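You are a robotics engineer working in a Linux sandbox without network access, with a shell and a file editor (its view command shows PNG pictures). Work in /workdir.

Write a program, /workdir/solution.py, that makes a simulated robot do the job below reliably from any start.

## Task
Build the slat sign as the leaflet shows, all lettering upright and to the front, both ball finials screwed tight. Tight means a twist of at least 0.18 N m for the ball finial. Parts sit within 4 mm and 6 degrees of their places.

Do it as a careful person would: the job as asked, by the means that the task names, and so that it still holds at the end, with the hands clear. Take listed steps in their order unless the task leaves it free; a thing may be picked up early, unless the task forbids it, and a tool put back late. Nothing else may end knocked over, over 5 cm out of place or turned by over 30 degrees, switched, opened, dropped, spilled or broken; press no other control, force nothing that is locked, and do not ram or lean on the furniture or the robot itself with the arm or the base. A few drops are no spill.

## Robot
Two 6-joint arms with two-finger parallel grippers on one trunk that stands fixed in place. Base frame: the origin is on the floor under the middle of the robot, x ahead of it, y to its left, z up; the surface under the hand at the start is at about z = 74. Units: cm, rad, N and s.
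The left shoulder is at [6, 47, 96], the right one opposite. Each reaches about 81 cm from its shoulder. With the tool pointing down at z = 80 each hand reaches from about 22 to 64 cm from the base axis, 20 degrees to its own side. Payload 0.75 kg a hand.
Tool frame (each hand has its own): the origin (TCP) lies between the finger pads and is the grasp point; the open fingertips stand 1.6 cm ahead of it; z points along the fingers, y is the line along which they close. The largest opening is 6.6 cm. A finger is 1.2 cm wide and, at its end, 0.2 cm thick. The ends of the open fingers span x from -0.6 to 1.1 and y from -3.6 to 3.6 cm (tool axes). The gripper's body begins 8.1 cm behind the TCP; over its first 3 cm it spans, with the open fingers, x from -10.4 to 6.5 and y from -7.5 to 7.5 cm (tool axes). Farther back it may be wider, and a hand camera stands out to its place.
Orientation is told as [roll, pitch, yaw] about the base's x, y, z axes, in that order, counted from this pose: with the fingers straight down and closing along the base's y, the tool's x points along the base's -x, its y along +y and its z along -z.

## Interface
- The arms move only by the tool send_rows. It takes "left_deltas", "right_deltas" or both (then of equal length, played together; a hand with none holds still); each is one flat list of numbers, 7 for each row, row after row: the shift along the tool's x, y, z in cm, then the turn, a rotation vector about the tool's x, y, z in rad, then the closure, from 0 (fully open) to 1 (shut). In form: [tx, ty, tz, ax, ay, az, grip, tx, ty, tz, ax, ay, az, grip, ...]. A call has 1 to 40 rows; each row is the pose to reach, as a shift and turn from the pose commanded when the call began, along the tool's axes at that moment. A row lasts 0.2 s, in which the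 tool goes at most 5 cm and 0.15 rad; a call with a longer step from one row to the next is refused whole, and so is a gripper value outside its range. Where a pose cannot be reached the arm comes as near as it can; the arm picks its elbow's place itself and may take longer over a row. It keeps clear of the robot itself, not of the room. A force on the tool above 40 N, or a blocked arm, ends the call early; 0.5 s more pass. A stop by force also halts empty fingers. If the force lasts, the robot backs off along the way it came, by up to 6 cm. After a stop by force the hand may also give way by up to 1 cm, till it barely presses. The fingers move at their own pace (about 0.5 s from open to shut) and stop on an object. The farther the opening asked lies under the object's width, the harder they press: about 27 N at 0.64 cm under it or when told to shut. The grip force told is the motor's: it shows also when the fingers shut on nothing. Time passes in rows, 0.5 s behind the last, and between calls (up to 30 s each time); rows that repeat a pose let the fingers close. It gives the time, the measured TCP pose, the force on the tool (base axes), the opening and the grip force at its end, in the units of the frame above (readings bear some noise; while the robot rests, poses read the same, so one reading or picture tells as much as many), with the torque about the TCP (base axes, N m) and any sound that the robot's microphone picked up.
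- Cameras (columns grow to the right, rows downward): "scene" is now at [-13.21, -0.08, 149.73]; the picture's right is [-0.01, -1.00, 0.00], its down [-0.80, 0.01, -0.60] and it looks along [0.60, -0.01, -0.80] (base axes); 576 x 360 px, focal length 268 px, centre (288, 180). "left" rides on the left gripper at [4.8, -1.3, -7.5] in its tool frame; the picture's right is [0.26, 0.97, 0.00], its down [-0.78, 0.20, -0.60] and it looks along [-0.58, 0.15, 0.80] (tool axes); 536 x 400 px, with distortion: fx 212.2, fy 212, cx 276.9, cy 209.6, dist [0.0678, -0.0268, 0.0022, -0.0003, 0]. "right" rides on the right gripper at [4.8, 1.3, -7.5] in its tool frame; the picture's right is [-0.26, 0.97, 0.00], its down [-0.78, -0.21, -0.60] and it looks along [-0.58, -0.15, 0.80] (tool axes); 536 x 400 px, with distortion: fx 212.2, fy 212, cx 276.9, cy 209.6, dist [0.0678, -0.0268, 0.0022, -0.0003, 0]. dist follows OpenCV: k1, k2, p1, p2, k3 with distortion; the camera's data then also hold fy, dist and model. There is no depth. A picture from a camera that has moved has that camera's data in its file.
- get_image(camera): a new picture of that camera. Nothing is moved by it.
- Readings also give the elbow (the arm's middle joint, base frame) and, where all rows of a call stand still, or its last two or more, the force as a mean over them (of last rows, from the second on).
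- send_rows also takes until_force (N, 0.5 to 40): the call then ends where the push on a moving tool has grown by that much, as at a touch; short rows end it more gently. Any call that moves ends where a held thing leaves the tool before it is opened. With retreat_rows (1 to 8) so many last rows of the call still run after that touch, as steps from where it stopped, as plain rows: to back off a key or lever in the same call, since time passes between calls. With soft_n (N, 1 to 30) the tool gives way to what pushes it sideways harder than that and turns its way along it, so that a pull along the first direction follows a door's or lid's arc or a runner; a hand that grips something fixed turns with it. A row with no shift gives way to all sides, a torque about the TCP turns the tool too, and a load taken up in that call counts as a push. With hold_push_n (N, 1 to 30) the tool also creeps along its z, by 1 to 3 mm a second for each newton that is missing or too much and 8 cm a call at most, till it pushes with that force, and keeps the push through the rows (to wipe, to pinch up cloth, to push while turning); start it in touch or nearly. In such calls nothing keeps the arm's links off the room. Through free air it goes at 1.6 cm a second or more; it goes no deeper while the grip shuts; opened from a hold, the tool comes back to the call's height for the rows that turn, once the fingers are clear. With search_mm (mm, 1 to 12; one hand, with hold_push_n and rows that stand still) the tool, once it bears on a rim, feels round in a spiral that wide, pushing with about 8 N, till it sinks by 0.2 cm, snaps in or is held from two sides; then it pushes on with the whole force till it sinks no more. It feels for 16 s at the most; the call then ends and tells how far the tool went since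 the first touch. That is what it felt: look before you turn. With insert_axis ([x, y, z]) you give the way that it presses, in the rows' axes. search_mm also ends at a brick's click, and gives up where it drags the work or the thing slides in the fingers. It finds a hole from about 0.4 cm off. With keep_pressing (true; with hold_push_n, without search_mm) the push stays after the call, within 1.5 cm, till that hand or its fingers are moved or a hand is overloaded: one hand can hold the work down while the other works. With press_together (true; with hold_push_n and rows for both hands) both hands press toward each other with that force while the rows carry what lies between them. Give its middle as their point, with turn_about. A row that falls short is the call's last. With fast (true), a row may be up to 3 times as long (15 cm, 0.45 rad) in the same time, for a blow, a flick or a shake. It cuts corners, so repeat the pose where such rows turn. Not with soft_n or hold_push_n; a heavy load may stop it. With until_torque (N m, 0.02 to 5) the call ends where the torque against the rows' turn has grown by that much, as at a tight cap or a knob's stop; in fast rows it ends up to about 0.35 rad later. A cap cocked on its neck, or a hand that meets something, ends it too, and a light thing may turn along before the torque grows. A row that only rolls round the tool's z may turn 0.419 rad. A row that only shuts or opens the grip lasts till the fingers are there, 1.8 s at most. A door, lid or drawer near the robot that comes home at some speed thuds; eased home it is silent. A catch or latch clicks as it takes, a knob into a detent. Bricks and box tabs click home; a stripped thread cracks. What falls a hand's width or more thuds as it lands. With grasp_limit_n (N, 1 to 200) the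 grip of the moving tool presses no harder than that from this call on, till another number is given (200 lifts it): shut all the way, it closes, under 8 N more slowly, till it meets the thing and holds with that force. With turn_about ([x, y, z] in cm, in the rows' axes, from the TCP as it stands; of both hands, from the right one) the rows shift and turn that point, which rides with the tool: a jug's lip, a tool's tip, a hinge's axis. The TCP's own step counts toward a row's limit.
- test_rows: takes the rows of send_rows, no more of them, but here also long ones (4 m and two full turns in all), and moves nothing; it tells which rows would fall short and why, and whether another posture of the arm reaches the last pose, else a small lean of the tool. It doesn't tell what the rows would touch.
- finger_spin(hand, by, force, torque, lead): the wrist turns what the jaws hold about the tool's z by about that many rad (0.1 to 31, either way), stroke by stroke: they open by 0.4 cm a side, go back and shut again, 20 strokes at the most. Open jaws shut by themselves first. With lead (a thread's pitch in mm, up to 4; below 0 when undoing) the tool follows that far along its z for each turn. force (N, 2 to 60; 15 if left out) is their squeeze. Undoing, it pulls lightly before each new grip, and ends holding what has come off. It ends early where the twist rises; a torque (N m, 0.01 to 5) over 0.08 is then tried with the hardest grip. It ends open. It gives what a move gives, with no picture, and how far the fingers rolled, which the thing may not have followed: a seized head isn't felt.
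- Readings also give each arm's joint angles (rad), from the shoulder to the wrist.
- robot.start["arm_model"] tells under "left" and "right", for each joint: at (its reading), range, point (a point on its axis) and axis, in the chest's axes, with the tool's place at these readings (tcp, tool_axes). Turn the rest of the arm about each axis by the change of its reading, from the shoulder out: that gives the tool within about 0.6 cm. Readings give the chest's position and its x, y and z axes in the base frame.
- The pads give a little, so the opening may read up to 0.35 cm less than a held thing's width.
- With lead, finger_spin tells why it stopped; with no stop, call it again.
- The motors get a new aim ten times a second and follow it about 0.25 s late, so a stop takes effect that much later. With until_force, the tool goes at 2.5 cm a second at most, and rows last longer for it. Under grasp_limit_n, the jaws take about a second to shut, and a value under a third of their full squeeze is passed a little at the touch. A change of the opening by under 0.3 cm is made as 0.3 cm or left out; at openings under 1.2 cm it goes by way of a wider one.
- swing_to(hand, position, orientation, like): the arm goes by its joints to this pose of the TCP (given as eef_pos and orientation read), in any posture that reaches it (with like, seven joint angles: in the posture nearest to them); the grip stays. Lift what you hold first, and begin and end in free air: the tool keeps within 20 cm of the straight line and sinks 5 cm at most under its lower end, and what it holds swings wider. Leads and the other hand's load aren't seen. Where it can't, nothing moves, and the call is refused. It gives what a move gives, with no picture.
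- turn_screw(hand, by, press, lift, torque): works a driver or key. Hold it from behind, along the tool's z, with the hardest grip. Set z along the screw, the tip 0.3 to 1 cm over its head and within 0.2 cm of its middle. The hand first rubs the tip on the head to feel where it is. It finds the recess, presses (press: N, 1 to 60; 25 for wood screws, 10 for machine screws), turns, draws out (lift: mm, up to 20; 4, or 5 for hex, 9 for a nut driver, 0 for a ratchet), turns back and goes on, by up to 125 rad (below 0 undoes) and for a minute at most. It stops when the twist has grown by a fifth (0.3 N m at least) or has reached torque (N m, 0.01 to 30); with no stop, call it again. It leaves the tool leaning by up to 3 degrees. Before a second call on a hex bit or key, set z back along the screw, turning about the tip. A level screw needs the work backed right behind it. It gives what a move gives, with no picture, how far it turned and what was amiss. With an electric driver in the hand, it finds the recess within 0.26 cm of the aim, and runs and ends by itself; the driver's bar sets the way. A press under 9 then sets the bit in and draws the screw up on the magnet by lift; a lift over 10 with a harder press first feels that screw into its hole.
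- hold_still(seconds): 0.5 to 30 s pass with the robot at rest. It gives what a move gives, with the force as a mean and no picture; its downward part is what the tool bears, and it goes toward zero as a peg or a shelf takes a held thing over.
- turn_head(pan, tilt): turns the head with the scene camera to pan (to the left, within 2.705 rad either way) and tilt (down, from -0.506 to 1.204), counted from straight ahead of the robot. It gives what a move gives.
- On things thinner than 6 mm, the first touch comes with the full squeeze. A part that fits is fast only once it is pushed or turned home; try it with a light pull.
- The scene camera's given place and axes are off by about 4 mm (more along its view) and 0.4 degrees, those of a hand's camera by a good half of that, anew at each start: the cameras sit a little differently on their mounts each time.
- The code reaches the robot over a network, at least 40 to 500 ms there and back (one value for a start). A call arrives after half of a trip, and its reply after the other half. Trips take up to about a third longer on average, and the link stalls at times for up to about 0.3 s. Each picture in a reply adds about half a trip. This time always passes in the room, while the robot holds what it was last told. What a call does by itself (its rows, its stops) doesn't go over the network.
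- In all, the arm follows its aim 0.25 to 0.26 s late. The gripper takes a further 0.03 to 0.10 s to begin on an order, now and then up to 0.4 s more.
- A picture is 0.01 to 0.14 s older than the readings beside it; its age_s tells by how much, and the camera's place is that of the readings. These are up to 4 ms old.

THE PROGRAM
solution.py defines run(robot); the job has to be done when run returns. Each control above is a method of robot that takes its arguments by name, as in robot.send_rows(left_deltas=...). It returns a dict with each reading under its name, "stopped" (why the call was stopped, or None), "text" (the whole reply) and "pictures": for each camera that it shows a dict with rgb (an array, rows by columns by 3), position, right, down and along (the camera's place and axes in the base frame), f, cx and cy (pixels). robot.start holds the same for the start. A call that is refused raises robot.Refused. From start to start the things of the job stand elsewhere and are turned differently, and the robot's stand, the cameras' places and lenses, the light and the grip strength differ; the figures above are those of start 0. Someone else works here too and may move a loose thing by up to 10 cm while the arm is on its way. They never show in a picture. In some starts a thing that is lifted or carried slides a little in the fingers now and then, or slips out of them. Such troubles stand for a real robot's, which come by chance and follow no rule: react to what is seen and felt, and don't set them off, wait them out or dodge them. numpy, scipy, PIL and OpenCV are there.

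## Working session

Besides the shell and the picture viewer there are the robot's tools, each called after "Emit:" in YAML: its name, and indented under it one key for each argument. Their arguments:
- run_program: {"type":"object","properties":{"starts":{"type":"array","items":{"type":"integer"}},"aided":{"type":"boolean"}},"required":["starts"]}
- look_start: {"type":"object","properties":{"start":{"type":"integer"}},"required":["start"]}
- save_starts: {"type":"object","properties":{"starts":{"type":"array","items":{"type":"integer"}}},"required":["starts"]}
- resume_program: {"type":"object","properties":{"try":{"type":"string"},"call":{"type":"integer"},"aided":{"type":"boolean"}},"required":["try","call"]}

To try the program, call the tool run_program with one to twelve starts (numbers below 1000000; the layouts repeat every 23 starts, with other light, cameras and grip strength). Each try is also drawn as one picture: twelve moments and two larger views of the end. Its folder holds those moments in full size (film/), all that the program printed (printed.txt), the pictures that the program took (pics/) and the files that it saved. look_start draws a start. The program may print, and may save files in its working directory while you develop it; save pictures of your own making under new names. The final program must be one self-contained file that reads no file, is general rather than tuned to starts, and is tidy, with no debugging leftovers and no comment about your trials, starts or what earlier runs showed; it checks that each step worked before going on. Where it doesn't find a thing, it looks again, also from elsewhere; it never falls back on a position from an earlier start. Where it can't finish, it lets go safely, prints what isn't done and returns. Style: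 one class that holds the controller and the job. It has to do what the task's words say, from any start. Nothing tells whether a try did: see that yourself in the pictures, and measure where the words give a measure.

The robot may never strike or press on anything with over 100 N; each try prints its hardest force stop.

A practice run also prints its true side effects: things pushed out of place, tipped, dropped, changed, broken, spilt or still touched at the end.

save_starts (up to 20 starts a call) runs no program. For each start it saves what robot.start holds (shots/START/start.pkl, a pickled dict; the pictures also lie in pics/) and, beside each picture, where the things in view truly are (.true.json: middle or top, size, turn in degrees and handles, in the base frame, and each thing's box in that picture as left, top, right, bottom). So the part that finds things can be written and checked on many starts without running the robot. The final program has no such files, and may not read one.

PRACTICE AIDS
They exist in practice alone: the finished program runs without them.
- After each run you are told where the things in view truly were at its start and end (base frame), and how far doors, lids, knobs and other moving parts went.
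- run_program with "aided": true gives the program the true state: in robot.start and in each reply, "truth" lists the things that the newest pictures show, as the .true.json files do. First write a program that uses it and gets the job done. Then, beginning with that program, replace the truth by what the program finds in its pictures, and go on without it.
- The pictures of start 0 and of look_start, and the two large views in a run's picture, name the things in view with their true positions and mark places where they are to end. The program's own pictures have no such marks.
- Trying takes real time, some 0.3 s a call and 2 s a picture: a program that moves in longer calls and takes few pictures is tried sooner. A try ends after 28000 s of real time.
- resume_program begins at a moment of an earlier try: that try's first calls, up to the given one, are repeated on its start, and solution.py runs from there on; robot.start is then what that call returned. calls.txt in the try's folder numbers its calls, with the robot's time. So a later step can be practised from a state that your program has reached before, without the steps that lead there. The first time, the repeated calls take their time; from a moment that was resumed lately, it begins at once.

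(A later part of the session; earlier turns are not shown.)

Emit:
run_program:
  starts: [127,128,129,130,131,132,133,134,135,136,137,139]

```text
start 127: the program ran to its end; ended at 3053 s after 1607 calls; force stops 0; side effects: none; picture: runs/058_start127/film.png
truly, at the start (base frame, cm): sign foot middle [59.4, 4.2, 75.8], turned -81.0 degrees; grooved post middle [72.0, 29.0, 86.5], turned -124.0 degrees; grooved post middle [67.6, 22.4, 86.5], turned 56.0 degrees; spacer strip middle [35.7, -19.3, 75.6], turned -103.0 degrees; green slat middle [51.8, 27.4, 75.9], turned -83.0 degrees; spacer strip middle [39.5, -20.2, 75.6], turned -103.0 degrees; blue slat middle [39.9, 25.9, 75.9], turned -83.0 degrees; spacer strip middle [43.3, -21.0, 75.6], turned -103.0 degrees; white slat middle [55.7, 27.9, 75.9], turned -83.0 degrees; spacer strip middle [47.2, -21.9, 75.6], turned -103.0 degrees; yellow slat middle [43.8, 26.4, 75.9], turned -83.0 degrees; spacer strip middle [51.0, -22.7, 75.6], turned -103.0 degrees; red slat middle [47.8, 26.9, 75.9], turned -83.0 degrees; cross rail middle [47.8, 1.6, 74.7], turned -92.0 degrees; red star middle [58.7, -27.1, 77.3], turned -102.0 degrees; white star middle [57.2, -33.9, 77.3], turned -102.0 degrees
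truly, at the end (base frame, cm): sign foot middle [31.7, 0.8, 75.8], turned -89.0 degrees; grooved post middle [31.6, 9.6, 86.9], turned -90.0 degrees; grooved post middle [31.9, -8.1, 86.9], turned 90.0 degrees; spacer strip middle [31.8, 0.7, 85.3], turned 91.0 degrees; green slat middle [31.8, 0.8, 79.8], turned -89.0 degrees; spacer strip middle [31.7, 0.8, 92.7], turned 91.0 degrees; blue slat middle [31.7, 0.7, 83.5], turned -89.0 degrees; spacer strip middle [31.8, 0.8, 81.7], turned -89.0 degrees; white slat middle [31.7, 0.8, 87.2], turned -89.0 degrees; spacer strip middle [31.8, 0.8, 78.0], turned -89.0 degrees; yellow slat middle [31.7, 0.8, 90.9], turned -89.0 degrees; spacer strip middle [31.7, 0.8, 89.0], turned 91.0 degrees; red slat middle [31.7, 0.8, 94.6], turned -89.0 degrees; cross rail middle [31.7, 0.8, 97.1], turned -89.0 degrees; red star middle [31.6, 5.5, 99.2], turned -90.0 degrees; white star middle [31.7, 0.8, 99.2], turned -88.0 degrees
built 18

start 128: the program ran to its end; ended at 3568 s after 1658 calls; force stops 0; side effects: none; picture: runs/058_start128/film.png
truly, at the start (base frame, cm): sign foot middle [26.1, 3.8, 75.8], turned -104.0 degrees; grooved post middle [70.2, 18.6, 86.5], turned -113.0 degrees; grooved post middle [67.0, 11.3, 86.5], turned 67.0 degrees; spacer strip middle [42.5, -28.6, 75.6], turned -108.0 degrees; green slat middle [51.0, 12.8, 75.9], turned -86.0 degrees; spacer strip middle [46.2, -29.8, 75.6], turned -108.0 degrees; blue slat middle [39.0, 12.0, 75.9], turned -86.0 degrees; spacer strip middle [49.9, -31.0, 75.6], turned -108.0 degrees; white slat middle [55.0, 13.1, 75.9], turned -86.0 degrees; spacer strip middle [53.7, -32.2, 75.6], turned -108.0 degrees; yellow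 slat middle [43.0, 12.2, 75.9], turned -86.0 degrees; spacer strip middle [57.4, -33.4, 75.6], turned -108.0 degrees; red slat middle [47.0, 12.5, 75.9], turned -86.0 degrees; cross rail middle [55.5, -10.2, 74.7], turned 89.0 degrees; red star middle [64.0, -28.9, 77.3], turned -89.0 degrees; white star middle [64.1, -35.9, 77.3], turned -89.0 degrees
truly, at the end (base frame, cm): sign foot middle [27.5, 0.4, 75.8], turned -94.0 degrees; grooved post middle [28.2, 9.3, 86.9], turned -95.0 degrees; grooved post middle [26.8, -8.5, 86.9], turned 84.0 degrees; spacer strip middle [27.5, 0.4, 92.7], turned -94.0 degrees; green slat middle [27.5, 0.4, 79.8], turned -94.0 degrees; spacer strip middle [27.5, 0.3, 85.3], turned -94.0 degrees; blue slat middle [27.5, 0.3, 83.5], turned -94.0 degrees; spacer strip middle [27.5, 0.4, 89.0], turned -94.0 degrees; white slat middle [27.5, 0.3, 87.2], turned -94.0 degrees; spacer strip middle [27.5, 0.3, 78.0], turned -94.0 degrees; yellow slat middle [27.5, 0.4, 90.9], turned -94.0 degrees; spacer strip middle [27.5, 0.4, 81.7], turned -94.0 degrees; red slat middle [27.5, 0.4, 94.6], turned -94.0 degrees; cross rail middle [27.5, 0.3, 97.1], turned 86.0 degrees; red star middle [27.9, 5.1, 99.2], turned -94.0 degrees; white star middle [27.5, 0.3, 99.2], turned -95.0 degrees
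built 18

start 129: the program did not end by itself; ended at 78 s after 25 calls; force stops 0; side effects: none; picture: runs/058_start129/film.png
truly, at the start (base frame, cm): sign foot middle [54.0, 2.1, 75.8], turned -100.0 degrees; grooved post middle [66.4, 26.4, 86.5], turned -54.0 degrees; grooved post middle [71.1, 20.0, 86.5], turned 126.0 degrees; spacer strip middle [41.7, -21.6, 75.6], turned -89.0 degrees; green slat middle [53.1, 27.5, 75.9], turned -86.0 degrees; spacer strip middle [45.6, -21.5, 75.6], turned -89.0 degrees; blue slat middle [41.1, 26.7, 75.9], turned -86.0 degrees; spacer strip middle [49.5, -21.4, 75.6], turned -89.0 degrees; white slat middle [57.1, 27.8, 75.9], turned -86.0 degrees; spacer strip middle [53.4, -21.3, 75.6], turned -89.0 degrees; yellow slat middle [45.1, 27.0, 75.9], turned -86.0 degrees; spacer strip middle [57.3, -21.2, 75.6], turned -89.0 degrees; red slat middle [49.1, 27.3, 75.9], turned -86.0 degrees; cross rail middle [26.4, 0.3, 74.7], turned -84.0 degrees; red star middle [63.5, -24.9, 77.3], turned -91.0 degrees; white star middle [63.4, -31.8, 77.3], turned -91.0 degrees
truly, at the end (base frame, cm): sign foot middle [54.0, 2.1, 75.8], turned -100.0 degrees; grooved post middle [66.4, 26.4, 86.5], turned -54.0 degrees; grooved post middle [71.1, 20.0, 86.5], turned 126.0 degrees; spacer strip middle [41.7, -21.6, 75.6], turned -89.0 degrees; green slat middle [53.1, 27.5, 75.9], turned -86.0 degrees; spacer strip middle [45.6, -21.5, 75.6], turned -89.0 degrees; blue slat middle [41.1, 26.7, 75.9], turned -86.0 degrees; spacer strip middle [49.5, -21.4, 75.6], turned -89.0 degrees; white slat middle [57.1, 27.8, 75.9], turned -86.0 degrees; spacer strip middle [53.4, -21.3, 75.6], turned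 -89.0 degrees; yellow slat middle [45.1, 27.0, 75.9], turned -86.0 degrees; spacer strip middle [57.3, -21.2, 75.6], turned -89.0 degrees; red slat middle [49.1, 27.3, 75.9], turned -86.0 degrees; cross rail middle [26.4, 0.3, 74.7], turned -84.0 degrees; red star middle [63.5, -24.9, 77.3], turned -91.0 degrees; white star middle [63.4, -31.8, 77.3], turned -91.0 degrees

start 130: the program ran to its end; ended at 3352 s after 1868 calls; force stops 0; side effects: none; picture: runs/058_start130/film.png
truly, at the start (base frame, cm): sign foot middle [55.9, -6.5, 75.8], turned -102.0 degrees; grooved post middle [68.7, 19.5, 86.5], turned -108.0 degrees; grooved post middle [66.2, 11.9, 86.5], turned 72.0 degrees; spacer strip middle [35.8, -30.5, 75.6], turned -108.0 degrees; green slat middle [48.1, 18.4, 75.9], turned -94.0 degrees; spacer strip middle [39.5, -31.7, 75.6], turned -108.0 degrees; blue slat middle [36.1, 19.2, 75.9], turned -94.0 degrees; spacer strip middle [43.2, -32.8, 75.6], turned -108.0 degrees; white slat middle [52.1, 18.1, 75.9], turned -94.0 degrees; spacer strip middle [46.9, -34.0, 75.6], turned -108.0 degrees; yellow slat middle [40.1, 18.9, 75.9], turned -94.0 degrees; spacer strip middle [50.6, -35.2, 75.6], turned -108.0 degrees; red slat middle [44.1, 18.6, 75.9], turned -94.0 degrees; cross rail middle [33.7, 5.6, 74.7], turned -7.0 degrees; red star middle [63.8, -31.7, 77.3], turned -90.0 degrees; white star middle [63.8, -38.7, 77.3], turned -90.0 degrees
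truly, at the end (base frame, cm): sign foot middle [29.9, -2.1, 75.8], turned -89.0 degrees; grooved post middle [29.8, 6.8, 86.9], turned -90.0 degrees; grooved post middle [30.1, -11.1, 86.9], turned 91.0 degrees; spacer strip middle [29.9, -2.1, 92.7], turned -89.0 degrees; green slat middle [30.0, -2.1, 79.8], turned -89.0 degrees; spacer strip middle [29.9, -2.1, 81.7], turned -89.0 degrees; blue slat middle [29.9, -2.1, 83.5], turned -89.0 degrees; spacer strip middle [29.9, -2.2, 85.4], turned -89.0 degrees; white slat middle [29.9, -2.1, 87.2], turned -89.0 degrees; spacer strip middle [29.9, -2.1, 89.0], turned -89.0 degrees; yellow slat middle [29.9, -2.1, 90.9], turned -89.0 degrees; spacer strip middle [29.9, -2.1, 78.0], turned -89.0 degrees; red slat middle [29.9, -2.1, 94.6], turned -89.0 degrees; cross rail middle [30.0, -2.1, 97.1], turned -89.0 degrees; red star middle [29.9, 2.7, 99.2], turned -89.0 degrees; white star middle [30.0, -2.1, 99.2], turned -90.0 degrees
built 18

start 131: the program ran to its end; ended at 3856 s after 1753 calls; force stops 0; side effects: none; picture: runs/058_start131/film.png
truly, at the start (base frame, cm): sign foot middle [58.2, -4.8, 75.8], turned -93.0 degrees; grooved post middle [68.9, 19.7, 86.5], turned -62.0 degrees; grooved post middle [72.6, 12.7, 86.5], turned 118.0 degrees; spacer strip middle [43.0, -28.7, 75.6], turned -90.0 degrees; green slat middle [56.6, 18.4, 75.9], turned -82.0 degrees; spacer strip middle [46.9, -28.7, 75.6], turned -90.0 degrees; blue slat middle [44.7, 16.6, 75.9], turned -82.0 degrees; spacer strip middle [50.8, -28.7, 75.6], turned -90.0 degrees; white slat middle [60.5, 19.0, 75.9], turned -82.0 degrees; spacer strip middle [54.7, -28.7, 75.6], turned -90.0 degrees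; yellow slat middle [48.7, 17.2, 75.9], turned -82.0 degrees; spacer strip middle [58.6, -28.6, 75.6], turned -90.0 degrees; red slat middle [52.6, 17.8, 75.9], turned -82.0 degrees; cross rail middle [30.2, -7.8, 74.7], turned -80.0 degrees; red star middle [63.8, -35.1, 77.3], turned -92.0 degrees; white star middle [63.6, -42.0, 77.3], turned -92.0 degrees
truly, at the end (base frame, cm): sign foot middle [31.8, -0.8, 75.8], turned -89.0 degrees; grooved post middle [31.7, 8.1, 86.9], turned -90.0 degrees; grooved post middle [32.0, -9.6, 86.9], turned 90.0 degrees; spacer strip middle [31.8, -0.7, 92.7], turned -89.0 degrees; green slat middle [31.9, -0.8, 79.8], turned -89.0 degrees; spacer strip middle [31.8, -0.8, 89.0], turned -89.0 degrees; blue slat middle [31.8, -0.7, 83.5], turned -89.0 degrees; spacer strip middle [31.8, -0.8, 85.4], turned -89.0 degrees; white slat middle [31.9, -0.8, 87.2], turned -89.0 degrees; spacer strip middle [31.9, -0.8, 81.7], turned -89.0 degrees; yellow slat middle [31.8, -0.7, 90.9], turned -89.0 degrees; spacer strip middle [31.8, -0.7, 78.0], turned -89.0 degrees; red slat middle [31.8, -0.7, 94.6], turned -89.0 degrees; cross rail middle [31.8, -0.7, 97.1], turned -89.0 degrees; red star middle [31.8, 4.1, 99.2], turned -89.0 degrees; white star middle [31.8, -0.8, 99.2], turned -89.0 degrees
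built 18

start 132: the program ran to its end; ended at 3157 s after 1650 calls; force stops 0; side effects: none; picture: runs/058_start132/film.png
truly, at the start (base frame, cm): sign foot middle [60.6, -6.6, 75.8], turned -111.0 degrees; grooved post middle [69.6, 22.0, 86.5], turned -102.0 degrees; grooved post middle [67.9, 14.2, 86.5], turned 78.0 degrees; spacer strip middle [37.3, -31.4, 75.6], turned -105.0 degrees; green slat middle [53.0, 17.7, 75.9], turned -89.0 degrees; spacer strip middle [41.1, -32.4, 75.6], turned -105.0 degrees; blue slat middle [41.0, 17.6, 75.9], turned -89.0 degrees; spacer strip middle [44.8, -33.4, 75.6], turned -105.0 degrees; white slat middle [57.0, 17.8, 75.9], turned -89.0 degrees; spacer strip middle [48.6, -34.4, 75.6], turned -105.0 degrees; yellow slat middle [45.0, 17.6, 75.9], turned -89.0 degrees; spacer strip middle [52.4, -35.5, 75.6], turned -105.0 degrees; red slat middle [49.0, 17.7, 75.9], turned -89.0 degrees; cross rail middle [47.1, -4.9, 74.7], turned -95.0 degrees; red star middle [58.6, -29.6, 77.3], turned -90.0 degrees; white star middle [58.6, -36.5, 77.3], turned -90.0 degrees
truly, at the end (base frame, cm): sign foot middle [32.5, -0.2, 75.8], turned -92.0 degrees; grooved post middle [32.9, 8.7, 86.9], turned -93.0 degrees; grooved post middle [32.3, -9.1, 86.9], turned 87.0 degrees; spacer strip middle [32.6, -0.1, 92.7], turned -92.0 degrees; green slat middle [32.6, -0.1, 79.8], turned -92.0 degrees; spacer strip middle [32.6, -0.2, 81.7], turned -92.0 degrees; blue slat middle [32.6, -0.1, 83.5], turned -92.0 degrees; spacer strip middle [32.6, -0.1, 89.0], turned -92.0 degrees; white slat middle [32.6, -0.1, 87.2], turned -92.0 degrees; spacer strip middle [32.6, -0.1, 85.4], turned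 -92.0 degrees; yellow slat middle [32.6, -0.1, 90.9], turned -91.0 degrees; spacer strip middle [32.6, -0.1, 78.0], turned -91.0 degrees; red slat middle [32.6, -0.1, 94.6], turned -91.0 degrees; cross rail middle [32.6, -0.1, 97.1], turned -93.0 degrees; red star middle [32.8, 4.7, 99.2], turned -93.0 degrees; white star middle [32.6, -0.1, 99.2], turned -93.0 degrees
built 18

start 133: the program ran to its end; ended at 3233 s after 1586 calls; force stops 0; side effects: none; picture: runs/058_start133/film.png
truly, at the start (base frame, cm): sign foot middle [31.0, 13.1, 75.8], turned 90.0 degrees; grooved post middle [71.2, 24.2, 86.5], turned -83.0 degrees; grooved post middle [72.2, 16.3, 86.5], turned 97.0 degrees; spacer strip middle [39.1, -29.2, 75.6], turned -68.0 degrees; green slat middle [54.7, 17.8, 75.9], turned -90.0 degrees; spacer strip middle [42.8, -27.8, 75.6], turned -68.0 degrees; blue slat middle [42.7, 17.8, 75.9], turned -90.0 degrees; spacer strip middle [46.4, -26.3, 75.6], turned -68.0 degrees; white slat middle [58.7, 17.7, 75.9], turned -90.0 degrees; spacer strip middle [50.0, -24.9, 75.6], turned -68.0 degrees; yellow slat middle [46.7, 17.8, 75.9], turned -90.0 degrees; spacer strip middle [53.6, -23.4, 75.6], turned -68.0 degrees; red slat middle [50.7, 17.8, 75.9], turned -90.0 degrees; cross rail middle [47.1, -3.2, 74.7], turned -93.0 degrees; red star middle [61.1, -26.2, 77.3], turned -89.0 degrees; white star middle [61.2, -33.1, 77.3], turned -89.0 degrees
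truly, at the end (base frame, cm): sign foot middle [30.5, -1.3, 75.8], turned -91.0 degrees; grooved post middle [30.6, 7.6, 86.9], turned -91.0 degrees; grooved post middle [30.5, -10.2, 86.9], turned 89.0 degrees; spacer strip middle [30.5, -1.3, 92.7], turned -90.0 degrees; green slat middle [30.6, -1.4, 79.8], turned -90.0 degrees; spacer strip middle [30.6, -1.4, 78.0], turned -91.0 degrees; blue slat middle [30.5, -1.3, 83.5], turned -90.0 degrees; spacer strip middle [30.6, -1.3, 89.0], turned -90.0 degrees; white slat middle [30.5, -1.3, 87.2], turned -90.0 degrees; spacer strip middle [30.6, -1.3, 85.4], turned 90.0 degrees; yellow slat middle [30.5, -1.3, 90.9], turned -90.0 degrees; spacer strip middle [30.6, -1.4, 81.7], turned -90.0 degrees; red slat middle [30.5, -1.3, 94.6], turned -91.0 degrees; cross rail middle [30.5, -1.2, 97.1], turned -90.0 degrees; red star middle [30.5, 3.5, 99.2], turned -90.0 degrees; white star middle [30.5, -1.3, 99.2], turned -90.0 degrees
built 18

start 134: the program ran to its end; ended at 3519 s after 1782 calls; force stops 0; side effects: none; picture: runs/058_start134/film.png
truly, at the start (base frame, cm): sign foot middle [60.8, -7.4, 75.8], turned -114.0 degrees; grooved post middle [72.7, 20.0, 86.5], turned -91.0 degrees; grooved post middle [72.5, 12.0, 86.5], turned 89.0 degrees; spacer strip middle [39.2, -34.2, 75.6], turned -91.0 degrees; green slat middle [42.3, 11.9, 75.9], turned -79.0 degrees; spacer strip middle [43.1, -34.2, 75.6], turned -91.0 degrees; blue slat middle [30.5, 9.6, 75.9], turned -79.0 degrees; spacer strip middle [47.0, -34.3, 75.6], turned -91.0 degrees; white slat middle [46.3, 12.7, 75.9], turned -79.0 degrees; spacer strip middle [50.9, -34.4, 75.6], turned -91.0 degrees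; yellow slat middle [34.5, 10.4, 75.9], turned -79.0 degrees; spacer strip middle [54.8, -34.5, 75.6], turned -91.0 degrees; red slat middle [38.4, 11.2, 75.9], turned -79.0 degrees; cross rail middle [35.1, -18.3, 74.7], turned 10.0 degrees; red star middle [64.5, -31.1, 77.3], turned -93.0 degrees; white star middle [64.1, -38.1, 77.3], turned -93.0 degrees
truly, at the end (base frame, cm): sign foot middle [24.5, -3.5, 75.8], turned -89.0 degrees; grooved post middle [24.5, 5.5, 86.9], turned -89.0 degrees; grooved post middle [24.7, -12.4, 86.9], turned 90.0 degrees; spacer strip middle [24.6, -3.5, 81.7], turned -89.0 degrees; green slat middle [24.6, -3.4, 79.8], turned -89.0 degrees; spacer strip middle [24.6, -3.5, 92.7], turned -89.0 degrees; blue slat middle [24.6, -3.4, 83.5], turned -89.0 degrees; spacer strip middle [24.6, -3.5, 89.0], turned -89.0 degrees; white slat middle [24.6, -3.5, 87.2], turned -89.0 degrees; spacer strip middle [24.6, -3.5, 85.4], turned -89.0 degrees; yellow slat middle [24.6, -3.4, 90.9], turned -89.0 degrees; spacer strip middle [24.6, -3.4, 78.0], turned -89.0 degrees; red slat middle [24.6, -3.4, 94.6], turned -89.0 degrees; cross rail middle [24.7, -3.5, 97.1], turned 91.0 degrees; red star middle [24.6, 1.3, 99.2], turned -90.0 degrees; white star middle [24.7, -3.5, 99.2], turned -89.0 degrees
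built 18

start 135: the program ran to its end; ended at 3413 s after 1787 calls; force stops 0; side effects: none; picture: runs/058_start135/film.png
truly, at the start (base frame, cm): sign foot middle [57.5, -7.3, 75.8], turned -102.0 degrees; grooved post middle [70.2, 22.5, 86.5], turned -60.0 degrees; grooved post middle [74.2, 15.6, 86.5], turned 120.0 degrees; spacer strip middle [30.1, -24.1, 75.6], turned -96.0 degrees; green slat middle [53.0, 16.4, 75.9], turned -95.0 degrees; spacer strip middle [33.9, -24.5, 75.6], turned -96.0 degrees; blue slat middle [41.0, 17.5, 75.9], turned -95.0 degrees; spacer strip middle [37.8, -24.9, 75.6], turned -96.0 degrees; white slat middle [57.0, 16.1, 75.9], turned -95.0 degrees; spacer strip middle [41.7, -25.3, 75.6], turned -96.0 degrees; yellow slat middle [45.0, 17.1, 75.9], turned -95.0 degrees; spacer strip middle [45.6, -25.8, 75.6], turned -96.0 degrees; red slat middle [49.0, 16.8, 75.9], turned -95.0 degrees; cross rail middle [28.5, -2.8, 74.7], turned 56.0 degrees; red star middle [61.3, -30.0, 77.3], turned -88.0 degrees; white star middle [61.6, -37.0, 77.3], turned -88.0 degrees
truly, at the end (base frame, cm): sign foot middle [29.6, -1.2, 75.8], turned -92.0 degrees; grooved post middle [30.0, 7.7, 86.9], turned -93.0 degrees; grooved post middle [29.3, -10.1, 86.9], turned 87.0 degrees; spacer strip middle [29.7, -1.1, 81.7], turned 88.0 degrees; green slat middle [29.6, -1.1, 79.8], turned -92.0 degrees; spacer strip middle [29.7, -1.2, 85.3], turned 88.0 degrees; blue slat middle [29.7, -1.2, 83.5], turned -92.0 degrees; spacer strip middle [29.6, -1.1, 92.7], turned -92.0 degrees; white slat middle [29.6, -1.2, 87.2], turned -92.0 degrees; spacer strip middle [29.6, -1.1, 78.0], turned -92.0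 degrees; yellow slat middle [29.6, -1.1, 90.9], turned -92.0 degrees; spacer strip middle [29.6, -1.1, 89.0], turned -92.0 degrees; red slat middle [29.6, -1.1, 94.6], turned -92.0 degrees; cross rail middle [29.7, -1.2, 97.1], turned 87.0 degrees; red star middle [29.8, 3.5, 99.2], turned -93.0 degrees; white star middle [29.6, -1.3, 99.2], turned -93.0 degrees
built 18

start 136: the program ran to its end; ended at 2957 s after 1652 calls; force stops 0; side effects: none; picture: runs/058_start136/film.png
truly, at the start (base frame, cm): sign foot middle [59.7, 3.7, 75.8], turned 75.0 degrees; grooved post middle [67.6, 31.2, 86.5], turned -70.0 degrees; grooved post middle [70.4, 23.7, 86.5], turned 110.0 degrees; spacer strip middle [34.1, -20.4, 75.6], turned -109.0 degrees; green slat middle [55.2, 26.9, 75.9], turned -88.0 degrees; spacer strip middle [37.7, -21.7, 75.6], turned -109.0 degrees; blue slat middle [43.2, 26.4, 75.9], turned -88.0 degrees; spacer strip middle [41.4, -22.9, 75.6], turned -109.0 degrees; white slat middle [59.2, 27.1, 75.9], turned -88.0 degrees; spacer strip middle [45.1, -24.2, 75.6], turned -109.0 degrees; yellow slat middle [47.2, 26.6, 75.9], turned -88.0 degrees; spacer strip middle [48.8, -25.5, 75.6], turned -109.0 degrees; red slat middle [51.2, 26.7, 75.9], turned -88.0 degrees; cross rail middle [48.6, 3.1, 74.7], turned -91.0 degrees; red star middle [59.9, -26.3, 77.3], turned -80.0 degrees; white star middle [61.1, -33.2, 77.3], turned -80.0 degrees
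truly, at the end (base frame, cm): sign foot middle [31.1, 1.4, 75.8], turned -87.0 degrees; grooved post middle [30.6, 10.3, 86.9], turned -88.0 degrees; grooved post middle [31.6, -7.5, 86.9], turned 92.0 degrees; spacer strip middle [31.1, 1.4, 92.7], turned -87.0 degrees; green slat middle [31.1, 1.5, 79.8], turned -87.0 degrees; spacer strip middle [31.1, 1.3, 85.3], turned 93.0 degrees; blue slat middle [31.1, 1.4, 83.5], turned -87.0 degrees; spacer strip middle [31.1, 1.4, 89.0], turned -87.0 degrees; white slat middle [31.1, 1.4, 87.2], turned -87.0 degrees; spacer strip middle [31.1, 1.4, 81.7], turned -87.0 degrees; yellow slat middle [31.1, 1.4, 90.9], turned -87.0 degrees; spacer strip middle [31.1, 1.5, 78.0], turned -87.0 degrees; red slat middle [31.1, 1.4, 94.6], turned -87.0 degrees; cross rail middle [31.0, 1.5, 97.1], turned -87.0 degrees; red star middle [30.8, 6.2, 99.2], turned -87.0 degrees; white star middle [31.1, 1.5, 99.2], turned -86.0 degrees
built 18

start 137: the program ran to its end; ended at 3216 s after 1643 calls; force stops 0; side effects: none; picture: runs/058_start137/film.png
truly, at the start (base frame, cm): sign foot middle [55.2, 3.6, 75.8], turned -94.0 degrees; grooved post middle [71.6, 27.8, 86.5], turned -86.0 degrees; grooved post middle [72.2, 19.8, 86.5], turned 94.0 degrees; spacer strip middle [40.0, -27.0, 75.6], turned -79.0 degrees; green slat middle [49.2, 28.4, 75.9], turned -84.0 degrees; spacer strip middle [43.8, -26.3, 75.6], turned -79.0 degrees; blue slat middle [37.3, 27.1, 75.9], turned -84.0 degrees; spacer strip middle [47.6, -25.5, 75.6], turned -79.0 degrees; white slat middle [53.2, 28.8, 75.9], turned -84.0 degrees; spacer strip middle [51.5, -24.8, 75.6], turned -79.0 degrees; yellow slat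 middle [41.3, 27.5, 75.9], turned -84.0 degrees; spacer strip middle [55.3, -24.1, 75.6], turned -79.0 degrees; red slat middle [45.2, 27.9, 75.9], turned -84.0 degrees; cross rail middle [36.3, 5.6, 74.7], turned -94.0 degrees; red star middle [64.2, -24.9, 77.3], turned -98.0 degrees; white star middle [63.2, -31.8, 77.3], turned -98.0 degrees
truly, at the end (base frame, cm): sign foot middle [33.6, -0.9, 75.8], turned -90.0 degrees; grooved post middle [33.7, 7.9, 86.9], turned -91.0 degrees; grooved post middle [33.6, -9.8, 86.9], turned 88.0 degrees; spacer strip middle [33.6, -1.0, 78.0], turned -90.0 degrees; green slat middle [33.6, -0.9, 79.8], turned -90.0 degrees; spacer strip middle [33.6, -0.9, 89.0], turned -90.0 degrees; blue slat middle [33.6, -0.9, 83.5], turned -90.0 degrees; spacer strip middle [33.6, -0.9, 92.7], turned -90.0 degrees; white slat middle [33.6, -0.9, 87.2], turned -90.0 degrees; spacer strip middle [33.6, -0.9, 85.3], turned -91.0 degrees; yellow slat middle [33.6, -0.9, 90.9], turned -90.0 degrees; spacer strip middle [33.7, -1.0, 81.7], turned -90.0 degrees; red slat middle [33.6, -0.9, 94.6], turned -90.0 degrees; cross rail middle [33.7, -1.0, 97.1], turned 90.0 degrees; red star middle [33.6, 3.8, 99.2], turned -91.0 degrees; white star middle [33.7, -1.0, 99.2], turned -90.0 degrees
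built 18

start 139: the program ran to its end; ended at 500 s after 193 calls; force stops 0; side effects: none; picture: runs/058_start139/film.png
truly, at the start (base frame, cm): sign foot middle [61.6, -6.3, 75.8], turned 67.0 degrees; grooved post middle [65.9, 20.2, 86.5], turned -71.0 degrees; grooved post middle [68.4, 12.6, 86.5], turned 109.0 degrees; spacer strip middle [43.0, -34.2, 75.6], turned -104.0 degrees; green slat middle [47.8, 17.4, 75.9], turned -80.0 degrees; spacer strip middle [46.8, -35.1, 75.6], turned -104.0 degrees; blue slat middle [36.0, 15.4, 75.9], turned -80.0 degrees; spacer strip middle [50.6, -36.1, 75.6], turned -104.0 degrees; white slat middle [51.8, 18.1, 75.9], turned -80.0 degrees; spacer strip middle [54.4, -37.0, 75.6], turned -104.0 degrees; yellow slat middle [39.9, 16.1, 75.9], turned -80.0 degrees; spacer strip middle [58.2, -38.0, 75.6], turned -104.0 degrees; red slat middle [43.9, 16.7, 75.9], turned -80.0 degrees; cross rail middle [24.6, -18.7, 74.7], turned 102.0 degrees; red star middle [65.3, -31.0, 77.3], turned -90.0 degrees; white star middle [65.4, -38.0, 77.3], turned -90.0 degrees
truly, at the end (base frame, cm): sign foot middle [61.6, -6.3, 75.8], turned 67.0 degrees; grooved post middle [65.9, 20.2, 86.5], turned -71.0 degrees; grooved post middle [68.4, 12.6, 86.5], turned 109.0 degrees; spacer strip middle [43.0, -34.2, 75.6], turned -104.0 degrees; green slat middle [47.8, 17.4, 75.9], turned -80.0 degrees; spacer strip middle [46.8, -35.1, 75.6], turned -104.0 degrees; blue slat middle [36.0, 15.4, 75.9], turned -80.0 degrees; spacer strip middle [50.6, -36.1, 75.6], turned -104.0 degrees; white slat middle [51.8, 18.1, 75.9], turned -80.0 degrees; spacer strip middle [54.4, -37.0, 75.6], turned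 -104.0 degrees; yellow slat middle [39.9, 16.1, 75.9], turned -80.0 degrees; spacer strip middle [58.2, -38.0, 75.6], turned -104.0 degrees; red slat middle [43.9, 16.7, 75.9], turned -80.0 degrees; cross rail middle [32.0, -39.4, 74.7], turned 90.0 degrees; red star middle [65.3, -31.0, 77.3], turned -90.0 degrees; white star middle [65.4, -38.0, 77.3], turned -90.0 degrees
built 0
```

```bash
cd /workdir; cat runs/058_start129/printed.txt | tail -20; tail -20 runs/058_start129/dbg.txt; echo ------; grep -n TROUBLE runs/058_start139/dbg.txt | head -30; tail -5 runs/058_start139/printed.txt
```

```text
== checkpoint survey call 25 cpu 16
------
15:# 71 TROUBLE no hand can take the finial
168:# 100 TROUBLE no hand can take the finial
287:# 127 TROUBLE no hand can take the finial
324:# 145 TROUBLE no hand can take the finial
366:# 165 TROUBLE no hand can take the finial
457:# 185 TROUBLE no hand can take the finial
built 0
```

```bash
cd /workdir; wc -l src/*
```

```text
    72 src/00_head.py
   137 src/10_geo.py
   203 src/20_shapes.py
    68 src/25_holds.py
   249 src/30_vision.py
   204 src/40_frames.py
   278 src/45_look.py
   241 src/50_move.py
   100 src/55_find.py
   189 src/57_handle.py
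   119 src/60_haul.py
   446 src/70_job.py
  2306 total
```

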